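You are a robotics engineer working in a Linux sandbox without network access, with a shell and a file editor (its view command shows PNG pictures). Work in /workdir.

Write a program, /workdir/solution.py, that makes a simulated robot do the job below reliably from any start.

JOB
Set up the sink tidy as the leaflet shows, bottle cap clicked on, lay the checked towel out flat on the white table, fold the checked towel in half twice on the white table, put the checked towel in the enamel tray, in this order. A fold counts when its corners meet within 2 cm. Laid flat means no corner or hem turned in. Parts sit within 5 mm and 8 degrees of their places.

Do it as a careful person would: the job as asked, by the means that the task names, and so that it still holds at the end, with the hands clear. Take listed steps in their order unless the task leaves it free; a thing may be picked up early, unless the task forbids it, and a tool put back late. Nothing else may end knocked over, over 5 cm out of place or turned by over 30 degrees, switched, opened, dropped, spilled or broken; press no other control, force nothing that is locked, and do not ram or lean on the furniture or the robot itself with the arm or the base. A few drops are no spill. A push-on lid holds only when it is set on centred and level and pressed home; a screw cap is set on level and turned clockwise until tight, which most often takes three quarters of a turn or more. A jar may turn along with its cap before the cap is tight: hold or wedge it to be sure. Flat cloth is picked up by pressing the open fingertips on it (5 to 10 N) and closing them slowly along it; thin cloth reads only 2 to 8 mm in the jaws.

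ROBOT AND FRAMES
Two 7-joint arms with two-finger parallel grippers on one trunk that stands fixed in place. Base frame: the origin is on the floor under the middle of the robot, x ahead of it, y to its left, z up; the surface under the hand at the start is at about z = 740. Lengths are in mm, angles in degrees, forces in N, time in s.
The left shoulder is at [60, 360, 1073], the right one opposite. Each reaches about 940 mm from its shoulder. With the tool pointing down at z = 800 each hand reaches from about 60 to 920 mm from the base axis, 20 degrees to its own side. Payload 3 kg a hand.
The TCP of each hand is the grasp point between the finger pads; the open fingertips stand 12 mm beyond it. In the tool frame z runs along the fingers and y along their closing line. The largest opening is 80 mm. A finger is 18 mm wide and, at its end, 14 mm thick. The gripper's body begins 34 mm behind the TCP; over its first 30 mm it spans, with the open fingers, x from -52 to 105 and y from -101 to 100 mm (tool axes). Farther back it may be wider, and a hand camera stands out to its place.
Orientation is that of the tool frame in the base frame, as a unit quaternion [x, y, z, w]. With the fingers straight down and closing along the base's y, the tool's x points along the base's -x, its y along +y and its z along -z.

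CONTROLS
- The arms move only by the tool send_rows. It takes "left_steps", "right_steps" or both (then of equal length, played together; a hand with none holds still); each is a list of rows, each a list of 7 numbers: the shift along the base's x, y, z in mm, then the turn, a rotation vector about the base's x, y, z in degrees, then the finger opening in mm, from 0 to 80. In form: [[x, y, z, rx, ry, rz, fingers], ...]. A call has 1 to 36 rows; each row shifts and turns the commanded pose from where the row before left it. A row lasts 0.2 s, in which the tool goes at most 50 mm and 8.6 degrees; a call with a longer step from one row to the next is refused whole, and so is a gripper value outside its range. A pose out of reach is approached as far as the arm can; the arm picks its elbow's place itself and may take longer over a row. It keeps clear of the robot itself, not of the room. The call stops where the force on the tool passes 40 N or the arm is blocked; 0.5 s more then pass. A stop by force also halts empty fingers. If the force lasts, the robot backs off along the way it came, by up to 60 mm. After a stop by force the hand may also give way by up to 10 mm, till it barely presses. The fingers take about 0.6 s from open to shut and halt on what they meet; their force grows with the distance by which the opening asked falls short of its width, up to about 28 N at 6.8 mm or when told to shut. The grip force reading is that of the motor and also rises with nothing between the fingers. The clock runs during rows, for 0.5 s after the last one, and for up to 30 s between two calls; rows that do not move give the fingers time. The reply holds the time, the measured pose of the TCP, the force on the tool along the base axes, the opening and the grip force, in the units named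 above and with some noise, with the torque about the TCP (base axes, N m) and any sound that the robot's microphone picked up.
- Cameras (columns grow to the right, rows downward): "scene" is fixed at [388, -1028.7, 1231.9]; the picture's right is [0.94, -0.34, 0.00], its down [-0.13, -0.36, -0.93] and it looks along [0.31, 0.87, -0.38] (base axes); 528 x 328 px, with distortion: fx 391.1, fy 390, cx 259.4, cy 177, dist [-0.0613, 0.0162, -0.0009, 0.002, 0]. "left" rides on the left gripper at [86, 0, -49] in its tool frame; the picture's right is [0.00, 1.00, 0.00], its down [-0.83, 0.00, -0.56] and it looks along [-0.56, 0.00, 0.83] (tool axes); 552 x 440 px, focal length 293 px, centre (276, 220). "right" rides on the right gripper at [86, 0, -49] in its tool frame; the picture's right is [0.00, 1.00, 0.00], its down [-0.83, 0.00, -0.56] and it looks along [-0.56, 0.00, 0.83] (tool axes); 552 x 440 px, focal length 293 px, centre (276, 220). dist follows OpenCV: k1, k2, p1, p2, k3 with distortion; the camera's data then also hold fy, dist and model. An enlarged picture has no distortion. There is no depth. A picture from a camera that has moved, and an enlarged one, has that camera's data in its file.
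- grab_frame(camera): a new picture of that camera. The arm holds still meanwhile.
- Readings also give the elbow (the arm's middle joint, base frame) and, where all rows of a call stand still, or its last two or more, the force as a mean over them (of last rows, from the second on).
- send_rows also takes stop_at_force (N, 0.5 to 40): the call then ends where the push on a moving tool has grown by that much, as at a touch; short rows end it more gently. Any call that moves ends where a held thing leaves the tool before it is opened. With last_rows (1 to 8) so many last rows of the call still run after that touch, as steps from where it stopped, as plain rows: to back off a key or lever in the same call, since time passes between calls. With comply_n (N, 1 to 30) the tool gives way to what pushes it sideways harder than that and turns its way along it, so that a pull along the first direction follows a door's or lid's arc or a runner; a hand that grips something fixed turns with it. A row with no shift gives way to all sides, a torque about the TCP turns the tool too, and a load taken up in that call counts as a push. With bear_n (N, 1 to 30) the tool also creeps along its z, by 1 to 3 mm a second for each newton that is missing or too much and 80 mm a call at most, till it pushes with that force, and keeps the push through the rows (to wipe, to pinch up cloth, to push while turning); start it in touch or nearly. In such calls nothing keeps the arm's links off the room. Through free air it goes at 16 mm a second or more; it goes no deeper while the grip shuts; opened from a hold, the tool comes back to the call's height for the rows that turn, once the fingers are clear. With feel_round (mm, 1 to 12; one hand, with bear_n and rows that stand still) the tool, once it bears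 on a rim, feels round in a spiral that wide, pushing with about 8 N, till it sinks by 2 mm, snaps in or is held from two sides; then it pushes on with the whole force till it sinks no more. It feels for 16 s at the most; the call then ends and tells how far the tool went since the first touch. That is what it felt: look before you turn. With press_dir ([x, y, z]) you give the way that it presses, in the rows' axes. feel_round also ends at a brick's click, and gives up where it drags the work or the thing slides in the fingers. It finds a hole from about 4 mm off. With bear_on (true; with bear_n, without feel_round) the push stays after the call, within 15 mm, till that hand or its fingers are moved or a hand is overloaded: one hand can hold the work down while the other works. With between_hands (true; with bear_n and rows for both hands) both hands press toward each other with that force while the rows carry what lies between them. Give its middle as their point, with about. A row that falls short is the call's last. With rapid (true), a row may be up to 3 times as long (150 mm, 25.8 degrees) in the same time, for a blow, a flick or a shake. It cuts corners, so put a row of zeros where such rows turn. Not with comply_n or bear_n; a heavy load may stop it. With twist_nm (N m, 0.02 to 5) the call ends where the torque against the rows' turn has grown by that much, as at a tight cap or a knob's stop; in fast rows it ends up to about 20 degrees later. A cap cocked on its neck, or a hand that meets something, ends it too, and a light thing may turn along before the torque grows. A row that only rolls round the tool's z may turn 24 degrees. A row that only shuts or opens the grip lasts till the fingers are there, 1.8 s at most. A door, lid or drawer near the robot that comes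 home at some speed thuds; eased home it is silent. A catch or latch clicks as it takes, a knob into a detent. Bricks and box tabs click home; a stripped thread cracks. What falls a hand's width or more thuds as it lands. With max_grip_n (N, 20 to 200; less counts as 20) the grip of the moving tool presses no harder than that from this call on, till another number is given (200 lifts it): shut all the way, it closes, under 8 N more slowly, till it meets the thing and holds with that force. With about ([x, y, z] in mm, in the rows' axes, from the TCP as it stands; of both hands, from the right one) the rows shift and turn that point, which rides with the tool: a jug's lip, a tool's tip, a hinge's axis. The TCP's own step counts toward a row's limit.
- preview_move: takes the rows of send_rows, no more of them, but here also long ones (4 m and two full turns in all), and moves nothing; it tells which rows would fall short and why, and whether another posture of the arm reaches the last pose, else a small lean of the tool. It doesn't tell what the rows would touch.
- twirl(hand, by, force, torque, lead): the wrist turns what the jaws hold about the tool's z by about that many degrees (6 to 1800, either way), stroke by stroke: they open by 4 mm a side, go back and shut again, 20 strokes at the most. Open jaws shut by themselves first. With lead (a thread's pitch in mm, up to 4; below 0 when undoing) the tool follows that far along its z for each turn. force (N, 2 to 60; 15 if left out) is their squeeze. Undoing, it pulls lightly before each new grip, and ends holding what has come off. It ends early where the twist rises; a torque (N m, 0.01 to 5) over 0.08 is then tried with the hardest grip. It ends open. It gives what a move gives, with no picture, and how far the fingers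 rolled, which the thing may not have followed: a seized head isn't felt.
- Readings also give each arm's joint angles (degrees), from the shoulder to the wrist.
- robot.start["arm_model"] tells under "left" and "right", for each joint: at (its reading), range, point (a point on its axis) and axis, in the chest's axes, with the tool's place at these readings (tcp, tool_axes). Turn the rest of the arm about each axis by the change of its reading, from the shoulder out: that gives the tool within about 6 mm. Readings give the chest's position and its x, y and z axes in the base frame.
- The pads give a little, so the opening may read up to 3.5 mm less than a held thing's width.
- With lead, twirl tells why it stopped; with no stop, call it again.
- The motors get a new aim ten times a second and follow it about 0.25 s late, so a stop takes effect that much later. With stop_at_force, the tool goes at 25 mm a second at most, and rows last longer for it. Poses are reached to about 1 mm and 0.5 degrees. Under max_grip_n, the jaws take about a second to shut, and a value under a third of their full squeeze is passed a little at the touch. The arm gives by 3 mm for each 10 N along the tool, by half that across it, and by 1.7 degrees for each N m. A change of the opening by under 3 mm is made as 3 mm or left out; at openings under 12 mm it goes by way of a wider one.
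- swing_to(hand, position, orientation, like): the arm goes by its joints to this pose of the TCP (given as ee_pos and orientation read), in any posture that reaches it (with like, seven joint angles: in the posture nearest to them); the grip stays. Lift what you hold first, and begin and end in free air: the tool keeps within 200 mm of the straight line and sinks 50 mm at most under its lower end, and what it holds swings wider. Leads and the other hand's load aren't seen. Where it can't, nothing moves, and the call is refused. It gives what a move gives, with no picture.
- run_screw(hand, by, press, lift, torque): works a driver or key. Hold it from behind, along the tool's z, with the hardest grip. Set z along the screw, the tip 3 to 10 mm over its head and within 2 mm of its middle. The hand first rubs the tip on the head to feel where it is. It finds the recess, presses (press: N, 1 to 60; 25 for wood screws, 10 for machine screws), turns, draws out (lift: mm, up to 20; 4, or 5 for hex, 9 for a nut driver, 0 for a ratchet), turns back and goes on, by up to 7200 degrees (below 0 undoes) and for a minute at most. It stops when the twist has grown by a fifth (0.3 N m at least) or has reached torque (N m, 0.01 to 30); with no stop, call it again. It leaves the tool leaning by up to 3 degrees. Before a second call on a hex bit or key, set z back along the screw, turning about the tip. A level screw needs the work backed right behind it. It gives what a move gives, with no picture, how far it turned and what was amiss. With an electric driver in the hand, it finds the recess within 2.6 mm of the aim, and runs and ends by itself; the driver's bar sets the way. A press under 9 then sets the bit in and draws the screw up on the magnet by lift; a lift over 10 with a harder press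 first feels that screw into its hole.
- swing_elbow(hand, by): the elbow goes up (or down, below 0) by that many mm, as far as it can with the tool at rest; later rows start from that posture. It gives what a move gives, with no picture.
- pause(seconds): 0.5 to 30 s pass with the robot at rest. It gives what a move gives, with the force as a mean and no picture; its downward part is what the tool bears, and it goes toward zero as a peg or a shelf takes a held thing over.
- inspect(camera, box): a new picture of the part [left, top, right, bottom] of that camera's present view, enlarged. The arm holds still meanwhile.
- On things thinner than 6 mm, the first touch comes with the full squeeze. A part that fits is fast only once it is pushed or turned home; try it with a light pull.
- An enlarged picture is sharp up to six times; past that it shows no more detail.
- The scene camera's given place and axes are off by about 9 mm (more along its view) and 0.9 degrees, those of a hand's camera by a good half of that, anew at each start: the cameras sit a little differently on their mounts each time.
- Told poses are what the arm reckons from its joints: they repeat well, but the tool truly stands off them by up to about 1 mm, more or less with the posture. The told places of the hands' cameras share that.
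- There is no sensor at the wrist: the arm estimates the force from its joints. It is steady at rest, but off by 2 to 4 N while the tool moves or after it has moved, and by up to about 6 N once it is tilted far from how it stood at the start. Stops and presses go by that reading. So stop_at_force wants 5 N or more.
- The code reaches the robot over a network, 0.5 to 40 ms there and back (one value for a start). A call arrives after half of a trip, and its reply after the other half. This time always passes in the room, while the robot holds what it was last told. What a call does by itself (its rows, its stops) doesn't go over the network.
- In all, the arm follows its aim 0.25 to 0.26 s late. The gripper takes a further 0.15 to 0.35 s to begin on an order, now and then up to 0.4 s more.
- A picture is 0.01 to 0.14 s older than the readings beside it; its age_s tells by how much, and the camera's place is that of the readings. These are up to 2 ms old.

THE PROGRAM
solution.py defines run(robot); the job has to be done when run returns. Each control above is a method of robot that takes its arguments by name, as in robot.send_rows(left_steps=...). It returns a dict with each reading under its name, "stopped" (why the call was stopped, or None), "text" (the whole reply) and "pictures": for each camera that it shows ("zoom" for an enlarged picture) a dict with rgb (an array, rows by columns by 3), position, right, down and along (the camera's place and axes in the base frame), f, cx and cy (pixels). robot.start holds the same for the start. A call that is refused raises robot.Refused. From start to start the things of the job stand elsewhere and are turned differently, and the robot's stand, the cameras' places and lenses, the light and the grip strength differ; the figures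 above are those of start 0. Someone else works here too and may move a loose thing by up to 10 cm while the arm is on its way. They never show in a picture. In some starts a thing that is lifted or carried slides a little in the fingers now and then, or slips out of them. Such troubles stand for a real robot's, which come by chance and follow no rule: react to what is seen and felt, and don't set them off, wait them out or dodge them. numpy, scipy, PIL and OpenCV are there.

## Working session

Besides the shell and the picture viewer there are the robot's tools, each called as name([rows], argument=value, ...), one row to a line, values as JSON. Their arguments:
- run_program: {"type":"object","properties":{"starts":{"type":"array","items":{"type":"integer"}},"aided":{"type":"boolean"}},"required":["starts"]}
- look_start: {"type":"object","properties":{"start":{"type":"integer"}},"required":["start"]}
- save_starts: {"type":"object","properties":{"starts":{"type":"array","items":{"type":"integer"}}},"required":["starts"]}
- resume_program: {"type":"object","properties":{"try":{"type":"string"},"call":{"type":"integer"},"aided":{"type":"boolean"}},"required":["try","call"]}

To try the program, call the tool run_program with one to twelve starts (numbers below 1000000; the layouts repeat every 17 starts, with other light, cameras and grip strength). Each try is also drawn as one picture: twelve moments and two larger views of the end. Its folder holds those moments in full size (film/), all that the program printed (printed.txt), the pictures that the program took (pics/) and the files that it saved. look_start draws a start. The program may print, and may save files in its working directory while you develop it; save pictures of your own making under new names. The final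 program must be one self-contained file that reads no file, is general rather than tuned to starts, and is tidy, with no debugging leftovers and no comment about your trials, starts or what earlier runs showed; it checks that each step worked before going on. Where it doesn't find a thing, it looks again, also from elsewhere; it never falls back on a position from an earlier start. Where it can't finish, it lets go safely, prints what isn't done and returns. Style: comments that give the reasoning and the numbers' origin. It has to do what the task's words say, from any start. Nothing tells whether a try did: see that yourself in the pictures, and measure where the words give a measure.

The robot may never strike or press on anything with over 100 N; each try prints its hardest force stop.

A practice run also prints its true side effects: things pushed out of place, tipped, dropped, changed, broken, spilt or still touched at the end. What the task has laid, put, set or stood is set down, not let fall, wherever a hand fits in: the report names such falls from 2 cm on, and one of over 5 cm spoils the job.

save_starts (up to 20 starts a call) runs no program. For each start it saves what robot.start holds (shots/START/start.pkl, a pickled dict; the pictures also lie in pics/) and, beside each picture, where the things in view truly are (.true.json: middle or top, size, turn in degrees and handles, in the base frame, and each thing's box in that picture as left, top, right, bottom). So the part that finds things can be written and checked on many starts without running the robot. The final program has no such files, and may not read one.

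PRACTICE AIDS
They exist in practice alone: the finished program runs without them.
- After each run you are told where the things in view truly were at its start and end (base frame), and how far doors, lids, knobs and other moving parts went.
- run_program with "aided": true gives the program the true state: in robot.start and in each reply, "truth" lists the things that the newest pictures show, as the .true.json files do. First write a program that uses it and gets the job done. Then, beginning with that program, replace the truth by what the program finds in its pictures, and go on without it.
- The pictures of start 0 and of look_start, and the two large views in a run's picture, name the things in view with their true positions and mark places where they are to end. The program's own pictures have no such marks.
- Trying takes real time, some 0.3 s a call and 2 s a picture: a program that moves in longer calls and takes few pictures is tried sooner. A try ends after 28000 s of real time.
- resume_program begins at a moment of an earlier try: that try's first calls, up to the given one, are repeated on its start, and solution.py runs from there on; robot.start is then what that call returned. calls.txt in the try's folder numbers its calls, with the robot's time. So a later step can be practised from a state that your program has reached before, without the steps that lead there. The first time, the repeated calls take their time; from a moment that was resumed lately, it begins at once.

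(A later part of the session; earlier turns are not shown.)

run_program(starts=[1,3,4,6,7,8,9,11,12,13,15,16], aided=true)

```text
start 1: the program ran to its end; ended at 458 s after 270 calls; force stops 0; side effects: none; picture: runs/019_start1/film.png
truly, at the start (base frame, mm): sink tidy middle [646.0, -353.0, 756.0], turned 104.0 degrees; dish sponge middle [804.0, -208.0, 769.0], turned 76.0 degrees; brush cup middle [484.0, -126.0, 773.0], turned 142.0 degrees; pot brush middle [471.0, -431.0, 790.0], turned -110.0 degrees; soap bottle middle [797.0, -317.0, 797.0], turned 29.0 degrees; bottle cap middle [691.0, -201.0, 753.0], turned 121.0 degrees; checked towel middle [659.0, 128.0, 753.0], its own corners [[506.0, 11.0, 741.0], [832.0, 25.0, 741.0], [812.0, 240.0, 743.0], [484.0, 232.0, 741.0]], 39% lying open; white table top [775.0, 70.0, 740.0], turned 90.0 degrees; towel tray top [650.0, 488.0, 744.0], turned -78.0 degrees; enamel tray middle [650.0, 488.0, 754.0], turned -78.0 degrees
truly, at the end (base frame, mm): sink tidy middle [646.0, -353.0, 756.0], turned 104.0 degrees; dish sponge middle [455.0, -469.0, 769.0], turned 102.0 degrees; brush cup middle [672.0, -386.0, 779.0], turned 114.0 degrees; pot brush middle [671.0, -388.0, 800.0], turned -107.0 degrees; soap bottle middle [653.0, -311.0, 803.0], turned 104.0 degrees; bottle cap middle [653.0, -311.0, 860.0], turned 104.0 degrees; checked towel middle [576.0, -97.0, 749.0], its own corners [[439.0, -154.0, 745.0], [454.0, -172.0, 745.0], [490.0, -201.0, 745.0], [455.0, -162.0, 742.0]], 26% lying open; white table top [775.0, 70.0, 740.0], turned 90.0 degrees
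BAD sponge [156. 107.   6.]
pass 94 0.64 778.0 114 98; miss corner; miss corner; pass 21 0.96 750.0 178 140; 
FOLD1 [19, 26]
FOLD2 ('along', 80, 10, 12) 0 [23, 52, 18, 46, 69, 10]

start 3: the program ran to its end; ended at 538 s after 319 calls; force stops 1, the hardest at 51 N; side effects: none; picture: runs/019_start3/film.png
truly, at the start (base frame, mm): sink tidy middle [547.0, -189.0, 756.0], turned -180.0 degrees; dish sponge middle [768.0, -227.0, 769.0], turned 130.0 degrees; brush cup middle [463.0, -427.0, 773.0], turned 123.0 degrees; pot brush middle [809.0, -451.0, 790.0], turned 165.0 degrees; soap bottle middle [595.0, -325.0, 797.0], turned 81.0 degrees; bottle cap middle [475.0, -540.0, 753.0], turned -65.0 degrees; checked towel middle [700.0, 41.0, 753.0], its own corners [[542.0, -70.0, 741.0], [868.0, -70.0, 741.0], [861.0, 141.0, 743.0], [530.0, 152.0, 741.0]], 39% lying open; white table top [775.0, 20.0, 740.0], turned 90.0 degrees; towel tray top [685.0, 376.0, 744.0], turned -90.0 degrees; enamel tray middle [685.0, 376.0, 754.0], turned -90.0 degrees
truly, at the end (base frame, mm): sink tidy middle [547.0, -189.0, 756.0], turned -180.0 degrees; dish sponge middle [769.0, -227.0, 769.0], turned 130.0 degrees; brush cup middle [586.0, -172.0, 779.0], turned 151.0 degrees; pot brush middle [586.0, -172.0, 800.0], turned -170.0 degrees; soap bottle middle [507.0, -174.0, 803.0], turned -179.0 degrees; bottle cap middle [507.0, -174.0, 860.0], turned -20.0 degrees; checked towel middle [632.0, 50.0, 752.0], its own corners [[461.0, -49.0, 741.0], [473.0, -61.0, 741.0], [701.0, 31.0, 741.0], [672.0, 204.0, 741.0]], 30% lying open; white table top [775.0, 20.0, 740.0], turned 90.0 degrees
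BAD sponge [-222.    2.    6.]
pass 86 0.66 773.0 121 96; pass 26 0.92 756.0 167 126; miss corner; miss corner; pass 26 0.82 770.0 149 114; pass 26 0.95 758.0 173 134; 
FOLD1 [19, 23]
FOLD2 ('along', 60, 20, 12) 0 [17, 175, 329, 246, 253, 331]

start 4: the program crashed; ended at 396 s after 223 calls; force stops 0; side effects: none; picture: runs/019_start4/film.png
truly, at the start (base frame, mm): sink tidy middle [568.0, -382.0, 756.0], turned -89.0 degrees; dish sponge middle [447.0, -419.0, 769.0], turned 113.0 degrees; brush cup middle [608.0, -208.0, 773.0], turned 59.0 degrees; pot brush middle [591.0, -505.0, 790.0], turned 111.0 degrees; soap bottle middle [777.0, -445.0, 797.0], turned -57.0 degrees; bottle cap middle [786.0, -341.0, 753.0], turned 35.0 degrees; checked towel middle [617.0, 6.0, 753.0], its own corners [[466.0, -114.0, 741.0], [791.0, -97.0, 741.0], [768.0, 119.0, 743.0], [440.0, 108.0, 741.0]], 40% lying open; white table top [775.0, 20.0, 740.0], turned 90.0 degrees; towel tray top [621.0, 330.0, 744.0], turned -92.0 degrees; enamel tray middle [621.0, 330.0, 754.0], turned -92.0 degrees
truly, at the end (base frame, mm): sink tidy middle [568.0, -382.0, 756.0], turned -89.0 degrees; dish sponge middle [605.0, -382.0, 775.0], turned -89.0 degrees; brush cup middle [551.0, -344.0, 779.0], turned 51.0 degrees; pot brush middle [552.0, -342.0, 800.0], turned 130.0 degrees; soap bottle middle [554.0, -421.0, 803.0], turned -89.0 degrees; bottle cap middle [787.0, -378.0, 752.0], turned -102.0 degrees; checked towel middle [581.0, -124.0, 747.0], its own corners [[444.0, -189.0, 741.0], [457.0, -212.0, 741.0], [480.0, -223.0, 741.0], [452.0, -184.0, 743.0]], 27% lying open; white table top [775.0, 20.0, 740.0], turned 90.0 degrees
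BAD cap [-234.  -43.  118.]
pass 26 0.97 752.0 177 140; 
FOLD1 [20, 23]
FOLD2 ('along', 80, 20, 12) 0 [26, 48, 10, 25, 50, 29]
Traceback (most recent call last):
  File "solution.py", line 755, in run
    towel(rig, V)
    ~~~~~^^^^^^^^
  File "solution.py", line 730, in towel
    slide(rig, np.array([front + 185, c.outline[:, 1].max() + 50 + 117 + 160 * abs(np.cos(np.radians(home[3])))]))
    ~~~~~^^^^^^^^^^^^^^^^^^^^^^^^^^^^^^^^^^^^^^^^^^^^^^^^^^^^^^^^^^^^^^^^^^^^^^^^^^^^^^^^^^^^^^^^^^^^^^^^^^^^^^^^^
  File "solution.py", line 663, in slide
    travel(rig, h, pose(p, 900, t[3] + 90)); rig.unwind(h); see(rig, h, 'tray_hover')
    ~~~~~~^^^^^^^^^^^^^^^^^^^^^^^^^^^^^^^^^
  File "solution.py", line 576, in travel
    return rig.move({hand: a, 'step': step}, {hand: b, 'step': step}, {hand: goal, 'step': step})
                           ^
UnboundLocalError: cannot access local variable 'a' where it is not associated with a value

start 6: the program ran to its end; ended at 605 s after 358 calls; force stops 22, the hardest at 40 N; side effects: none; picture: runs/019_start6/film.png
truly, at the start (base frame, mm): sink tidy middle [513.0, -355.0, 756.0], turned 58.0 degrees; dish sponge middle [580.0, -150.0, 769.0], turned -112.0 degrees; brush cup middle [467.0, -193.0, 773.0], turned 142.0 degrees; pot brush middle [305.0, -273.0, 790.0], turned 16.0 degrees; soap bottle middle [678.0, -315.0, 797.0], turned 2.0 degrees; bottle cap middle [367.0, -187.0, 753.0], turned -106.0 degrees; checked towel middle [499.0, 157.0, 751.0], its own corners [[341.0, 42.0, 741.0], [667.0, 41.0, 741.0], [658.0, 255.0, 741.0], [327.0, 261.0, 741.0]], 43% lying open; white table top [625.0, 70.0, 740.0], turned 90.0 degrees; towel tray top [478.0, 461.0, 744.0], turned -69.0 degrees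; sink tidy leaflet middle [842.0, -181.0, 873.0], turned -84.0 degrees; enamel tray middle [478.0, 461.0, 754.0], turned -69.0 degrees
truly, at the end (base frame, mm): sink tidy middle [513.0, -355.0, 756.0], turned 58.0 degrees; dish sponge middle [484.0, -336.0, 775.0], turned 58.0 degrees; brush cup middle [506.0, -396.0, 779.0], turned 88.0 degrees; pot brush middle [506.0, -397.0, 800.0], turned -11.0 degrees; soap bottle middle [548.0, -331.0, 803.0], turned 58.0 degrees; bottle cap middle [548.0, -331.0, 860.0], turned -132.0 degrees; checked towel middle [488.0, -101.0, 756.0], its own corners [[284.0, -165.0, 741.0], [356.0, -118.0, 742.0], [553.0, -57.0, 749.0], [425.0, -150.0, 741.0]], 30% lying open; white table top [625.0, 70.0, 740.0], turned 90.0 degrees; towel tray top [478.0, 558.0, 744.0], turned -69.0 degrees
miss corner; pass 26 0.92 762.0 169 136; miss corner; miss corner; pass 66 0.72 763.0 130 108; pass 26 0.98 759.0 179 137; miss corner; pass 82 0.71 767.0 130 102; 
FOLD1 [86, 42]
FOLD2 ('across', 50, 10, 5) 0 [86, 158, 142, 206, 290, 76]

start 7: the program ran to its end; ended at 393 s after 234 calls; force stops 0; side effects: none; picture: runs/019_start7/film.png
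truly, at the start (base frame, mm): sink tidy middle [502.0, -379.0, 756.0], turned -31.0 degrees; dish sponge middle [674.0, -426.0, 769.0], turned 11.0 degrees; brush cup middle [532.0, -203.0, 773.0], turned -119.0 degrees; pot brush middle [433.0, -514.0, 790.0], turned 130.0 degrees; soap bottle middle [699.0, -209.0, 797.0], turned -104.0 degrees; bottle cap middle [743.0, -335.0, 753.0], turned -171.0 degrees; checked towel middle [579.0, 33.0, 753.0], its own corners [[400.0, -35.0, 741.0], [715.0, -116.0, 741.0], [758.0, 95.0, 746.0], [443.0, 183.0, 741.0]], 39% lying open; white table top [725.0, 20.0, 740.0], turned 90.0 degrees; towel tray top [568.0, 336.0, 744.0], turned -77.0 degrees; enamel tray middle [568.0, 336.0, 754.0], turned -77.0 degrees
truly, at the end (base frame, mm): sink tidy middle [502.0, -379.0, 756.0], turned -31.0 degrees; dish sponge middle [522.0, -348.0, 775.0], turned -31.0 degrees; brush cup middle [475.0, -180.0, 767.0], turned -118.0 degrees; pot brush middle [461.0, -372.0, 796.0], turned 149.0 degrees; soap bottle middle [528.0, -413.0, 803.0], turned -27.0 degrees; bottle cap middle [528.0, -413.0, 860.0], turned 177.0 degrees; checked towel middle [520.0, -107.0, 753.0], its own corners [[364.0, -116.0, 741.0], [436.0, -201.0, 780.0], [461.0, -206.0, 767.0], [389.0, -145.0, 741.0]], 28% lying open; white table top [725.0, 20.0, 740.0], turned 90.0 degrees; towel tray top [569.0, 540.0, 744.0], turned -77.0 degrees
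BAD cup [   6. -153.   10.]
BAD brush [-1. -1.  4.]
pass 26 0.94 764.0 172 138; 
FOLD1 [10, 11]
miss middle2; FOLD2 ('across', 70, 14, 14) 0 [118, 98, 38, 29, 135, 83]

start 8: the program ran to its end; ended at 415 s after 261 calls; force stops 0; side effects: none; picture: runs/019_start8/film.png
truly, at the start (base frame, mm): sink tidy middle [617.0, -421.0, 756.0], turned -65.0 degrees; dish sponge middle [449.0, -502.0, 769.0], turned -77.0 degrees; brush cup middle [755.0, -194.0, 773.0], turned 9.0 degrees; pot brush middle [554.0, -262.0, 790.0], turned 135.0 degrees; soap bottle middle [860.0, -477.0, 797.0], turned -78.0 degrees; bottle cap middle [667.0, -173.0, 753.0], turned -171.0 degrees; checked towel middle [640.0, 93.0, 753.0], its own corners [[465.0, 13.0, 741.0], [785.0, -46.0, 741.0], [815.0, 166.0, 743.0], [493.0, 235.0, 741.0]], 39% lying open; white table top [775.0, 20.0, 740.0], turned 90.0 degrees; towel tray top [657.0, 356.0, 744.0], turned -101.0 degrees; enamel tray middle [657.0, 356.0, 754.0], turned -101.0 degrees
truly, at the end (base frame, mm): sink tidy middle [617.0, -421.0, 756.0], turned -65.0 degrees; dish sponge middle [650.0, -406.0, 775.0], turned -65.0 degrees; brush cup middle [586.0, -392.0, 779.0], turned -5.0 degrees; pot brush middle [587.0, -392.0, 800.0], turned 126.0 degrees; soap bottle middle [620.0, -464.0, 803.0], turned -65.0 degrees; bottle cap middle [620.0, -464.0, 860.0], turned 169.0 degrees; checked towel middle [575.0, -146.0, 747.0], its own corners [[414.0, -161.0, 741.0], [444.0, -236.0, 741.0], [522.0, -297.0, 747.0], [436.0, -150.0, 743.0]], 33% lying open; white table top [775.0, 20.0, 740.0], turned 90.0 degrees; towel tray top [657.0, 536.0, 744.0], turned -101.0 degrees
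pass 26 0.96 767.0 174 138; miss middle1; 
FOLD1 [43, 65]
miss middle2; miss middle2; FOLD2 ('across', 40, 14, 10) 0 [81, 170, 25, 99, 174, 86]

start 9: the program ran to its end; ended at 321 s after 209 calls; force stops 3, the hardest at 40 N; side effects: none; picture: runs/019_start9/film.png
truly, at the start (base frame, mm): sink tidy middle [607.0, -199.0, 756.0], turned 22.0 degrees; dish sponge middle [711.0, -361.0, 769.0], turned 92.0 degrees; brush cup middle [454.0, -204.0, 773.0], turned 21.0 degrees; pot brush middle [613.0, -357.0, 790.0], turned 174.0 degrees; soap bottle middle [570.0, -459.0, 797.0], turned 115.0 degrees; bottle cap middle [339.0, -458.0, 753.0], turned 97.0 degrees; checked towel middle [565.0, 65.0, 753.0], its own corners [[374.0, 39.0, 741.0], [664.0, -111.0, 741.0], [754.0, 87.0, 743.0], [465.0, 242.0, 741.0]], 39% lying open; white table top [675.0, 20.0, 740.0], turned 90.0 degrees; towel tray top [630.0, 354.0, 744.0], turned -98.0 degrees; sink tidy leaflet middle [891.0, -318.0, 873.0], turned -80.0 degrees; enamel tray middle [630.0, 354.0, 754.0], turned -98.0 degrees
truly, at the end (base frame, mm): sink tidy middle [607.0, -199.0, 756.0], turned 22.0 degrees; dish sponge middle [594.0, -166.0, 775.0], turned 22.0 degrees; brush cup middle [578.0, -229.0, 779.0], turned 52.0 degrees; pot brush middle [577.0, -229.0, 800.0], turned -168.0 degrees; soap bottle middle [650.0, -200.0, 803.0], turned 23.0 degrees; bottle cap middle [650.0, -200.0, 860.0], turned 135.0 degrees; checked towel middle [515.0, 238.0, 742.0], its own corners [[359.0, -24.0, 743.0], [684.0, -12.0, 741.0], [673.0, 468.0, 741.0], [338.0, 419.0, 741.0]], 91% lying open; white table top [675.0, 20.0, 740.0], turned 90.0 degrees; towel tray top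 [630.0, 663.0, 744.0], turned -98.0 degrees; enamel tray middle [630.0, 663.0, 754.0], turned -98.0 degrees
pass 26 0.9 773.0 162 127; miss corner; miss corner; miss corner; GAVE UP miss corner

start 11: the program crashed; ended at 412 s after 252 calls; force stops 0; side effects: none; picture: runs/019_start11/film.png
truly, at the start (base frame, mm): sink tidy middle [556.0, -380.0, 756.0], turned -90.0 degrees; dish sponge middle [619.0, -236.0, 769.0], turned 80.0 degrees; brush cup middle [526.0, -233.0, 773.0], turned -110.0 degrees; pot brush middle [516.0, -545.0, 790.0], turned 99.0 degrees; soap bottle middle [441.0, -412.0, 797.0], turned 74.0 degrees; bottle cap middle [587.0, -508.0, 753.0], turned -112.0 degrees; checked towel middle [628.0, 12.0, 753.0], its own corners [[480.0, -111.0, 741.0], [805.0, -85.0, 741.0], [780.0, 127.0, 742.0], [449.0, 109.0, 741.0]], 40% lying open; white table top [725.0, 20.0, 740.0], turned 90.0 degrees; towel tray top [669.0, 431.0, 744.0], turned -73.0 degrees; sink tidy leaflet middle [900.0, -331.0, 873.0], turned -83.0 degrees
truly, at the end (base frame, mm): sink tidy middle [556.0, -380.0, 756.0], turned -90.0 degrees; dish sponge middle [591.0, -380.0, 775.0], turned -90.0 degrees; brush cup middle [540.0, -341.0, 779.0], turned -130.0 degrees; pot brush middle [540.0, -342.0, 800.0], turned 130.0 degrees; soap bottle middle [540.0, -419.0, 803.0], turned -90.0 degrees; bottle cap middle [540.0, -419.0, 860.0], turned 160.0 degrees; checked towel middle [530.0, -125.0, 748.0], its own corners [[386.0, -182.0, 741.0], [406.0, -184.0, 744.0], [422.0, -223.0, 744.0], [404.0, -185.0, 742.0]], 27% lying open; white table top [725.0, 20.0, 740.0], turned 90.0 degrees; towel tray top [669.0, 549.0, 744.0], turned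 -73.0 degrees
pass 26 0.92 759.0 169 139; 
FOLD1 [22, 36]
miss middle2; miss middle2; FOLD2 ('along', 60, 20, 12) 0 [20, 42, 18, 42, 55, 3]
Traceback (most recent call last):
  File "solution.py", line 755, in run
    towel(rig, V)
    ~~~~~^^^^^^^^
  File "solution.py", line 730, in towel
    slide(rig, np.array([front + 185, c.outline[:, 1].max() + 50 + 117 + 160 * abs(np.cos(np.radians(home[3])))]))
    ~~~~~^^^^^^^^^^^^^^^^^^^^^^^^^^^^^^^^^^^^^^^^^^^^^^^^^^^^^^^^^^^^^^^^^^^^^^^^^^^^^^^^^^^^^^^^^^^^^^^^^^^^^^^^^
  File "solution.py", line 663, in slide
    travel(rig, h, pose(p, 900, t[3] + 90)); rig.unwind(h); see(rig, h, 'tray_hover')
    ~~~~~~^^^^^^^^^^^^^^^^^^^^^^^^^^^^^^^^^
  File "solution.py", line 576, in travel
    return rig.move({hand: a, 'step': step}, {hand: b, 'step': step}, {hand: goal, 'step': step})
                           ^
UnboundLocalError: cannot access local variable 'a' where it is not associated with a value

start 12: the program crashed; ended at 442 s after 254 calls; force stops 1, the hardest at 40 N; side effects: none; picture: runs/019_start12/film.png
truly, at the start (base frame, mm): sink tidy middle [569.0, -488.0, 756.0], turned 111.0 degrees; dish sponge middle [574.0, -193.0, 769.0], turned 39.0 degrees; brush cup middle [502.0, -340.0, 773.0], turned 87.0 degrees; pot brush middle [410.0, -201.0, 790.0], turned -48.0 degrees; soap bottle middle [622.0, -300.0, 797.0], turned -16.0 degrees; bottle cap middle [409.0, -362.0, 753.0], turned 29.0 degrees; checked towel middle [635.0, 89.0, 753.0], its own corners [[447.0, 47.0, 741.0], [748.0, -78.0, 741.0], [820.0, 126.0, 743.0], [520.0, 257.0, 741.0]], 40% lying open; white table top [725.0, 20.0, 740.0], turned 90.0 degrees; towel tray top [602.0, 428.0, 744.0], turned -72.0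 degrees; enamel tray middle [602.0, 428.0, 754.0], turned -72.0 degrees
truly, at the end (base frame, mm): sink tidy middle [569.0, -488.0, 756.0], turned 111.0 degrees; dish sponge middle [534.0, -501.0, 775.0], turned 111.0 degrees; brush cup middle [597.0, -519.0, 779.0], turned 74.0 degrees; pot brush middle [600.0, -519.0, 800.0], turned -89.0 degrees; soap bottle middle [572.0, -446.0, 803.0], turned 111.0 degrees; bottle cap middle [572.0, -446.0, 860.0], turned 21.0 degrees; checked towel middle [523.0, 94.0, 756.0], its own corners [[423.0, 102.0, 745.0], [377.0, 34.0, 759.0], [410.0, 7.0, 763.0], [445.0, 96.0, 745.0]], 29% lying open; white table top [725.0, 20.0, 740.0], turned 90.0 degrees; towel tray top [543.0, 96.0, 744.0], turned -72.0 degrees; enamel tray middle [543.0, 96.0, 754.0], turned -72.0 degrees
pass 26 0.96 760.0 175 139; 
FOLD1 [19, 28]
FOLD2 ('along', 80, 20, 12) 0 [21, 32, 13, 21, 40, 18]
LOADED [83, 97, 23, 43, 98, 93] 792.0
Traceback (most recent call last):
  File "solution.py", line 755, in run
    towel(rig, V)
    ~~~~~^^^^^^^^
  File "solution.py", line 740, in towel
    slide(rig, home[:2]); overview(rig, home[:2], 'end', 12)
    ~~~~~^^^^^^^^^^^^^^^
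  File "solution.py", line 663, in slide
    travel(rig, h, pose(p, 900, t[3] + 90)); rig.unwind(h); see(rig, h, 'tray_hover')
    ~~~~~~^^^^^^^^^^^^^^^^^^^^^^^^^^^^^^^^^
  File "solution.py", line 576, in travel
    return rig.move({hand: a, 'step': step}, {hand: b, 'step': step}, {hand: goal, 'step': step})
                           ^
UnboundLocalError: cannot access local variable 'a' where it is not associated with a value

start 13: the program ran to its end; ended at 565 s after 338 calls; force stops 16, the hardest at 41 N; side effects: none; picture: runs/019_start13/film.png
truly, at the start (base frame, mm): sink tidy middle [422.0, -391.0, 756.0], turned -86.0 degrees; dish sponge middle [534.0, -273.0, 769.0], turned -12.0 degrees; brush cup middle [565.0, -406.0, 773.0], turned 86.0 degrees; pot brush middle [330.0, -244.0, 790.0], turned -163.0 degrees; soap bottle middle [418.0, -130.0, 797.0], turned 108.0 degrees; bottle cap middle [294.0, -412.0, 753.0], turned -124.0 degrees; checked towel middle [533.0, 79.0, 753.0], its own corners [[353.0, 10.0, 741.0], [668.0, -71.0, 741.0], [711.0, 141.0, 742.0], [395.0, 227.0, 741.0]], 39% lying open; white table top [625.0, 70.0, 740.0], turned 90.0 degrees; towel tray top [564.0, 404.0, 744.0], turned -69.0 degrees; enamel tray middle [564.0, 404.0, 754.0], turned -69.0 degrees; sink tidy leaflet middle [820.0, -266.0, 873.0], turned -98.0 degrees
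truly, at the end (base frame, mm): sink tidy middle [423.0, -392.0, 756.0], turned -86.0 degrees; dish sponge middle [459.0, -389.0, 775.0], turned -86.0 degrees; brush cup middle [404.0, -354.0, 779.0], turned 84.0 degrees; pot brush middle [405.0, -352.0, 800.0], turned 174.0 degrees; soap bottle middle [409.0, -431.0, 803.0], turned -86.0 degrees; bottle cap middle [409.0, -431.0, 860.0], turned -117.0 degrees; checked towel middle [480.0, -230.0, 753.0], its own corners [[289.0, -254.0, 741.0], [303.0, -302.0, 741.0], [558.0, -185.0, 741.0], [579.0, -89.0, 754.0]], 28% lying open; white table top [625.0, 70.0, 740.0], turned 90.0 degrees; towel tray top [564.0, 560.0, 744.0], turned -69.0 degrees; sink tidy leaflet middle [820.0, -266.0, 873.0], turned -98.0 degrees
pass 26 0.94 765.0 172 137; miss corner; pass 58 0.79 774.0 143 120; miss corner; miss corner; pass 26 0.91 766.0 164 128; pass 50 0.89 774.0 159 126; 
FOLD1 [77, 25]
FOLD2 ('across', 50, 10, 5) 3 [50, 99, 334, 281, 278, 349]

start 15: the program ran to its end; ended at 441 s after 263 calls; force stops 0; side effects: none; picture: runs/019_start15/film.png
truly, at the start (base frame, mm): sink tidy middle [461.0, -420.0, 756.0], turned -55.0 degrees; dish sponge middle [648.0, -459.0, 769.0], turned 70.0 degrees; brush cup middle [460.0, -197.0, 773.0], turned -39.0 degrees; pot brush middle [680.0, -266.0, 790.0], turned 75.0 degrees; soap bottle middle [771.0, -427.0, 797.0], turned -33.0 degrees; bottle cap middle [616.0, -207.0, 753.0], turned 78.0 degrees; checked towel middle [589.0, 123.0, 753.0], its own corners [[475.0, -31.0, 741.0], [784.0, 72.0, 741.0], [708.0, 272.0, 743.0], [391.0, 177.0, 741.0]], 39% lying open; white table top [725.0, 70.0, 740.0], turned 90.0 degrees; towel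 tray top [685.0, 453.0, 744.0], turned -88.0 degrees; enamel tray middle [685.0, 453.0, 754.0], turned -88.0 degrees
truly, at the end (base frame, mm): sink tidy middle [461.0, -420.0, 756.0], turned -55.0 degrees; dish sponge middle [492.0, -401.0, 775.0], turned -54.0 degrees; brush cup middle [427.0, -397.0, 779.0], turned -74.0 degrees; pot brush middle [427.0, -398.0, 800.0], turned 55.0 degrees; soap bottle middle [471.0, -462.0, 803.0], turned -55.0 degrees; bottle cap middle [471.0, -462.0, 860.0], turned 53.0 degrees; checked towel middle [575.0, -152.0, 758.0], its own corners [[394.0, -152.0, 743.0], [396.0, -181.0, 741.0], [736.0, -217.0, 741.0], [550.0, -151.0, 741.0]], 28% lying open; white table top [725.0, 70.0, 740.0], turned 90.0 degrees; towel tray top [685.0, 512.0, 744.0], turned -88.0 degrees
pass 66 0.82 771.0 149 114; miss corner; miss corner; pass 21 0.94 761.0 172 140; 
FOLD1 [22, 29]
FOLD2 ('across', 70, 14, 14) 3 [29, 197, 156, 342, 348, 157]

start 16: the program ran to its end; ended at 571 s after 340 calls; force stops 30, the hardest at 40 N; side effects: none; picture: runs/019_start16/film.png
truly, at the start (base frame, mm): sink tidy middle [671.0, -328.0, 756.0], turned -47.0 degrees; dish sponge middle [568.0, -133.0, 769.0], turned 110.0 degrees; brush cup middle [370.0, -210.0, 773.0], turned -44.0 degrees; pot brush middle [488.0, -375.0, 790.0], turned 40.0 degrees; soap bottle middle [521.0, -234.0, 797.0], turned 51.0 degrees; bottle cap middle [484.0, -457.0, 753.0], turned 135.0 degrees; checked towel middle [516.0, 81.0, 750.0], its own corners [[394.0, -72.0, 741.0], [709.0, 12.0, 741.0], [646.0, 216.0, 741.0], [323.0, 137.0, 741.0]], 44% lying open; white table top [675.0, 70.0, 740.0], turned 90.0 degrees; towel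 tray top [510.0, 395.0, 744.0], turned -101.0 degrees; enamel tray middle [510.0, 395.0, 754.0], turned -101.0 degrees; sink tidy leaflet middle [910.0, -220.0, 873.0], turned -90.0 degrees
truly, at the end (base frame, mm): sink tidy middle [671.0, -328.0, 756.0], turned -47.0 degrees; dish sponge middle [698.0, -303.0, 775.0], turned -47.0 degrees; brush cup middle [632.0, -311.0, 779.0], turned -57.0 degrees; pot brush middle [632.0, -311.0, 800.0], turned 53.0 degrees; soap bottle middle [687.0, -368.0, 803.0], turned -47.0 degrees; bottle cap middle [687.0, -368.0, 860.0], turned 145.0 degrees; checked towel middle [526.0, -84.0, 755.0], its own corners [[348.0, -101.0, 749.0], [365.0, -132.0, 741.0], [640.0, -91.0, 741.0], [503.0, -28.0, 741.0]], 28% lying open; white table top [675.0, 70.0, 740.0], turned 90.0 degrees; towel tray top [511.0, 557.0, 744.0], turned -101.0 degrees
pass 26 0.88 763.0 161 125; miss corner; pass 30 0.89 766.0 163 125; pass 26 0.95 765.0 173 132; miss corner; pass 34 0.93 765.0 169 130; 
FOLD1 [35, 73]
FOLD2 ('across', 40, 14, 10) 3 [36, 151, 172, 278, 292, 173]
```

```bash
cd /workdir; ls; ls src dev runs; wc -l src/*.py dev/h0.py dev/h1.py; cat src/a_head.py src/b_rig.py
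```

```text
__pycache__
dev
pics
runs
shots
solution.py
src
start0
tmp
dev:
base.py
clear.py
e1.py
e2.py
e3.py
e4.py
e5.py
e6.py
e7.py
e8.py
e9.py
f1.py
f2.py
f3.py
f4.py
g1.py
h0.py
h1.py
last.sh
layouts.py
lib.py
mk.sh
mont.py
p1.py
pk.py

runs:
002_start1
003_start0
004_start0
005_start3
006_start3
007_start3
008_start3
009_start3
010_start6
011_start6
012_start6
013_start10
013_start13
013_start9
014_start0
014_start1
014_start10
014_start13
014_start3
014_start6
014_start9
015_start0
015_start12
015_start13
015_start16
015_start5
015_start6
015_start7
015_start9
016_start13
017_start0
017_start10
017_start13
017_start14
017_start2
017_start5
018_start0
019_start1
019_start11
019_start12
019_start13
019_start15
019_start16
019_start3
019_start4
019_start6
019_start7
019_start8
019_start9

src:
a_head.py
b_rig.py
c1_shapes.py
c2_view.py
c4_cloth.py
d_plan.py
z_dbg.py
   44 src/a_head.py
  112 src/b_rig.py
  122 src/c1_shapes.py
  126 src/c2_view.py
   46 src/c4_cloth.py
   44 src/d_plan.py
   27 src/z_dbg.py
   93 dev/h0.py
  142 dev/h1.py
  756 total
import cv2
import numpy as np
from scipy import ndimage
from scipy.optimize import least_squares
from scipy.spatial.transform import Rotation

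TABLE = 740.0
HANDS = ('left', 'right')
SHOULDER = {'left': np.array([60.0, 360.0]), 'right': np.array([60.0, -360.0])}
SHOULDER_HEIGHT = 1073.0
FINGERS_DOWN = Rotation.from_quat([0, 1, 0, 0])
CAMERA_AT = np.array([86.0, 0.0, -49.0])
CAMERA_AXES = np.array([[0, 1, 0], [-0.8255, 0, -0.5644], [-0.5644, 0, 0.8255]]).T  # right, down, along


class GiveUp(Exception):
    """A step could not be done."""


def heading(degrees):
    return np.array([np.cos(np.radians(degrees)), np.sin(np.radians(degrees))])


def bearing(vector):
    return np.degrees(np.arctan2(vector[1], vector[0]))


def wrap(angle, middle=0.0, period=360.0):
    """The angle, changed by whole periods to lie nearest to middle."""
    return (angle - middle + period / 2) % period - period / 2 + middle


def unit(vector):
    return vector / np.linalg.norm(vector)


def pose(xy, z, yaw, pitch=0.0, roll=0.0):
    return np.array([xy[0], xy[1], z, yaw, pitch, roll], float)


def attitude(at):
    return Rotation.from_euler('ZYX', at[3:], degrees=True) * FINGERS_DOWN


class Rig:
    """The robot, with the newest readings and the pose each hand was last told."""

    def __init__(self, robot):
        self.robot = robot
        self.state = dict(robot.start)
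        self.aim = {hand: self.measured(hand) for hand in HANDS}
        self.grip = {hand: min(80.0, self.width(hand)) for hand in HANDS}

    def call(self, name, **arguments):
        reply = getattr(self.robot, name)(**arguments)
        self.state.update(reply)
        return reply

    def measured(self, hand):
        at = np.array(self.state[hand + '_ee_pos'], float)
        turn = Rotation.from_quat(self.state[hand + '_orientation']) * FINGERS_DOWN.inv()
        yaw, pitch, roll = turn.as_euler('ZYX', degrees=True)
        return pose(at, at[2], wrap(yaw, middle_yaw(hand, at)), pitch, roll)

    def force(self, hand):
        return np.array(self.state[hand + '_wrist_force'], float)

    def width(self, hand):
        return self.state[hand + '_grip_width']

    def rows(self, legs):
        """Rows along straight legs; a leg is a dict of goals by hand, with its step in mm a row."""
        hands = [hand for hand in HANDS if any(hand in leg for leg in legs)]
        at = {hand: self.aim[hand] for hand in hands}
        rows = {hand: [] for hand in hands}
        for leg in legs:
            way = {hand: leg.get(hand, at[hand]) - at[hand] for hand in hands}
            count = max(max(np.linalg.norm(w[:3]) / leg.get('step', 45), np.abs(w[3:]).sum() / 8.2, 1)
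                        for w in way.values())
            count = int(np.ceil(count))
            for hand in hands:
                for _ in range(count):
                    goal = at[hand] + way[hand] / count
                    turn = (attitude(goal) * attitude(at[hand]).inv()).as_rotvec(degrees=True)
                    rows[hand].append([float(v) for v in (*(goal - at[hand])[:3], *turn, self.grip[hand])])
                    at[hand] = goal
        for hand in hands:  # the arm follows late, and is to be at rest when the call returns
            rows[hand].append([0.0] * 6 + [self.grip[hand]])
        return rows, at

    def move(self, *legs, **options):
        """Runs the legs; returns why the motion was stopped, or None."""
        rows, goals = self.rows(legs)
        stopped = None
        for first in range(0, len(next(iter(rows.values()))), 36):
            steps = {hand + '_steps': rows[hand][first:first + 36] for hand in rows}
            reply = self.call('send_rows', **steps, **options)
            stopped = reply['stopped']
            if 'short' in reply['text']: log('   SHORT', np.round(goals[hand_ := list(goals)[-1]]).tolist(), [l[:10] + l[62:150] for l in reply['text'].split('\n') if 'short' in l])
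            if stopped:
                log('   STOP', stopped[:90])
                break
        for hand, goal in goals.items():
            reached = np.linalg.norm(self.measured(hand)[:3] - goal[:3]) < 6
            self.aim[hand] = goal if reached and not stopped else self.measured(hand)
        return stopped

    def go(self, hand, goal, step=45, **options):
        return self.move({hand: goal, 'step': step}, **options)

    def shift(self, hands, by, step=45, **options):
        leg = {hand: self.aim[hand] + np.r_[by, 0, 0, 0] for hand in hands}
        return self.move({**leg, 'step': step}, **options)

    def unwind(self, hand):
        """Long runs of rows let the elbow drift sideways, toward the joints' stops; this sets it upright."""
        at = self.aim[hand]
        joints, upright = np.array(self.state[hand + '_joint angles']), upright_joints(hand, at)
        if np.abs(joints - upright)[[0, 2]].max() > 22:
            try:
                self.call('swing_to', hand=hand, position=at[:3].tolist(), orientation=attitude(at).as_quat().tolist(),
                          like=upright.tolist())
                log('   unwind', hand, joints.round().tolist(), upright.round().tolist(), np.round(self.state[hand + '_joint angles']).tolist(), (self.measured(hand) - at).round(1).tolist())
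            except self.robot.Refused as e:
                log('   unwind refused', hand, str(e)[:200])

    def jaws(self, hands, openings, **options):
        """One row for each opening, with the hands at rest."""
        steps = {hand + '_steps': [[0.0] * 6 + [float(w)] for w in openings] for hand in hands}
        self.grip.update({hand: float(openings[-1]) for hand in hands})
        return self.call('send_rows', **steps, **options)['stopped']


def middle_yaw(hand, xy):
    """The yaw at the middle of the last joint's range (-209 to 119 degrees)."""
    return bearing(xy[:2] - SHOULDER[hand]) + (45 if hand == 'right' else -45)


def wrist_of(hand, at):
    """The wrist from the shoulder. By the arm model it lies 210 mm behind the TCP and 88 mm to the near side."""
    axis = attitude(at).apply([0, 0, 1])
    arm = at[:3] - 210 * axis - np.r_[SHOULDER[hand], SHOULDER_HEIGHT]
    return arm - 88 * unit(arm - (arm @ axis) * axis)


def upright_joints(hand, at):
    """Roughly the joint angles for a pose with the elbow on top; the links are 327 and 393 mm long."""
    wrist = wrist_of(hand, at)
    span = np.clip(np.linalg.norm(wrist), 220, 715)
    shoulder = (np.degrees(np.arccos(wrist[2] / np.linalg.norm(wrist)))
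                - np.degrees(np.arccos((327 ** 2 + span ** 2 - 393 ** 2) / (2 * 327 * span))) - 14.6)
    elbow = 26.8 + np.degrees(np.arccos((span ** 2 - 327 ** 2 - 393 ** 2) / (2 * 327 * 393)))
    lean = at[4] * np.cos(np.radians(at[3] - bearing(wrist)))
    return np.array([bearing(wrist), shoulder, 0, elbow, 0, 180 - shoulder - elbow + lean, bearing(wrist) - at[3]])
```

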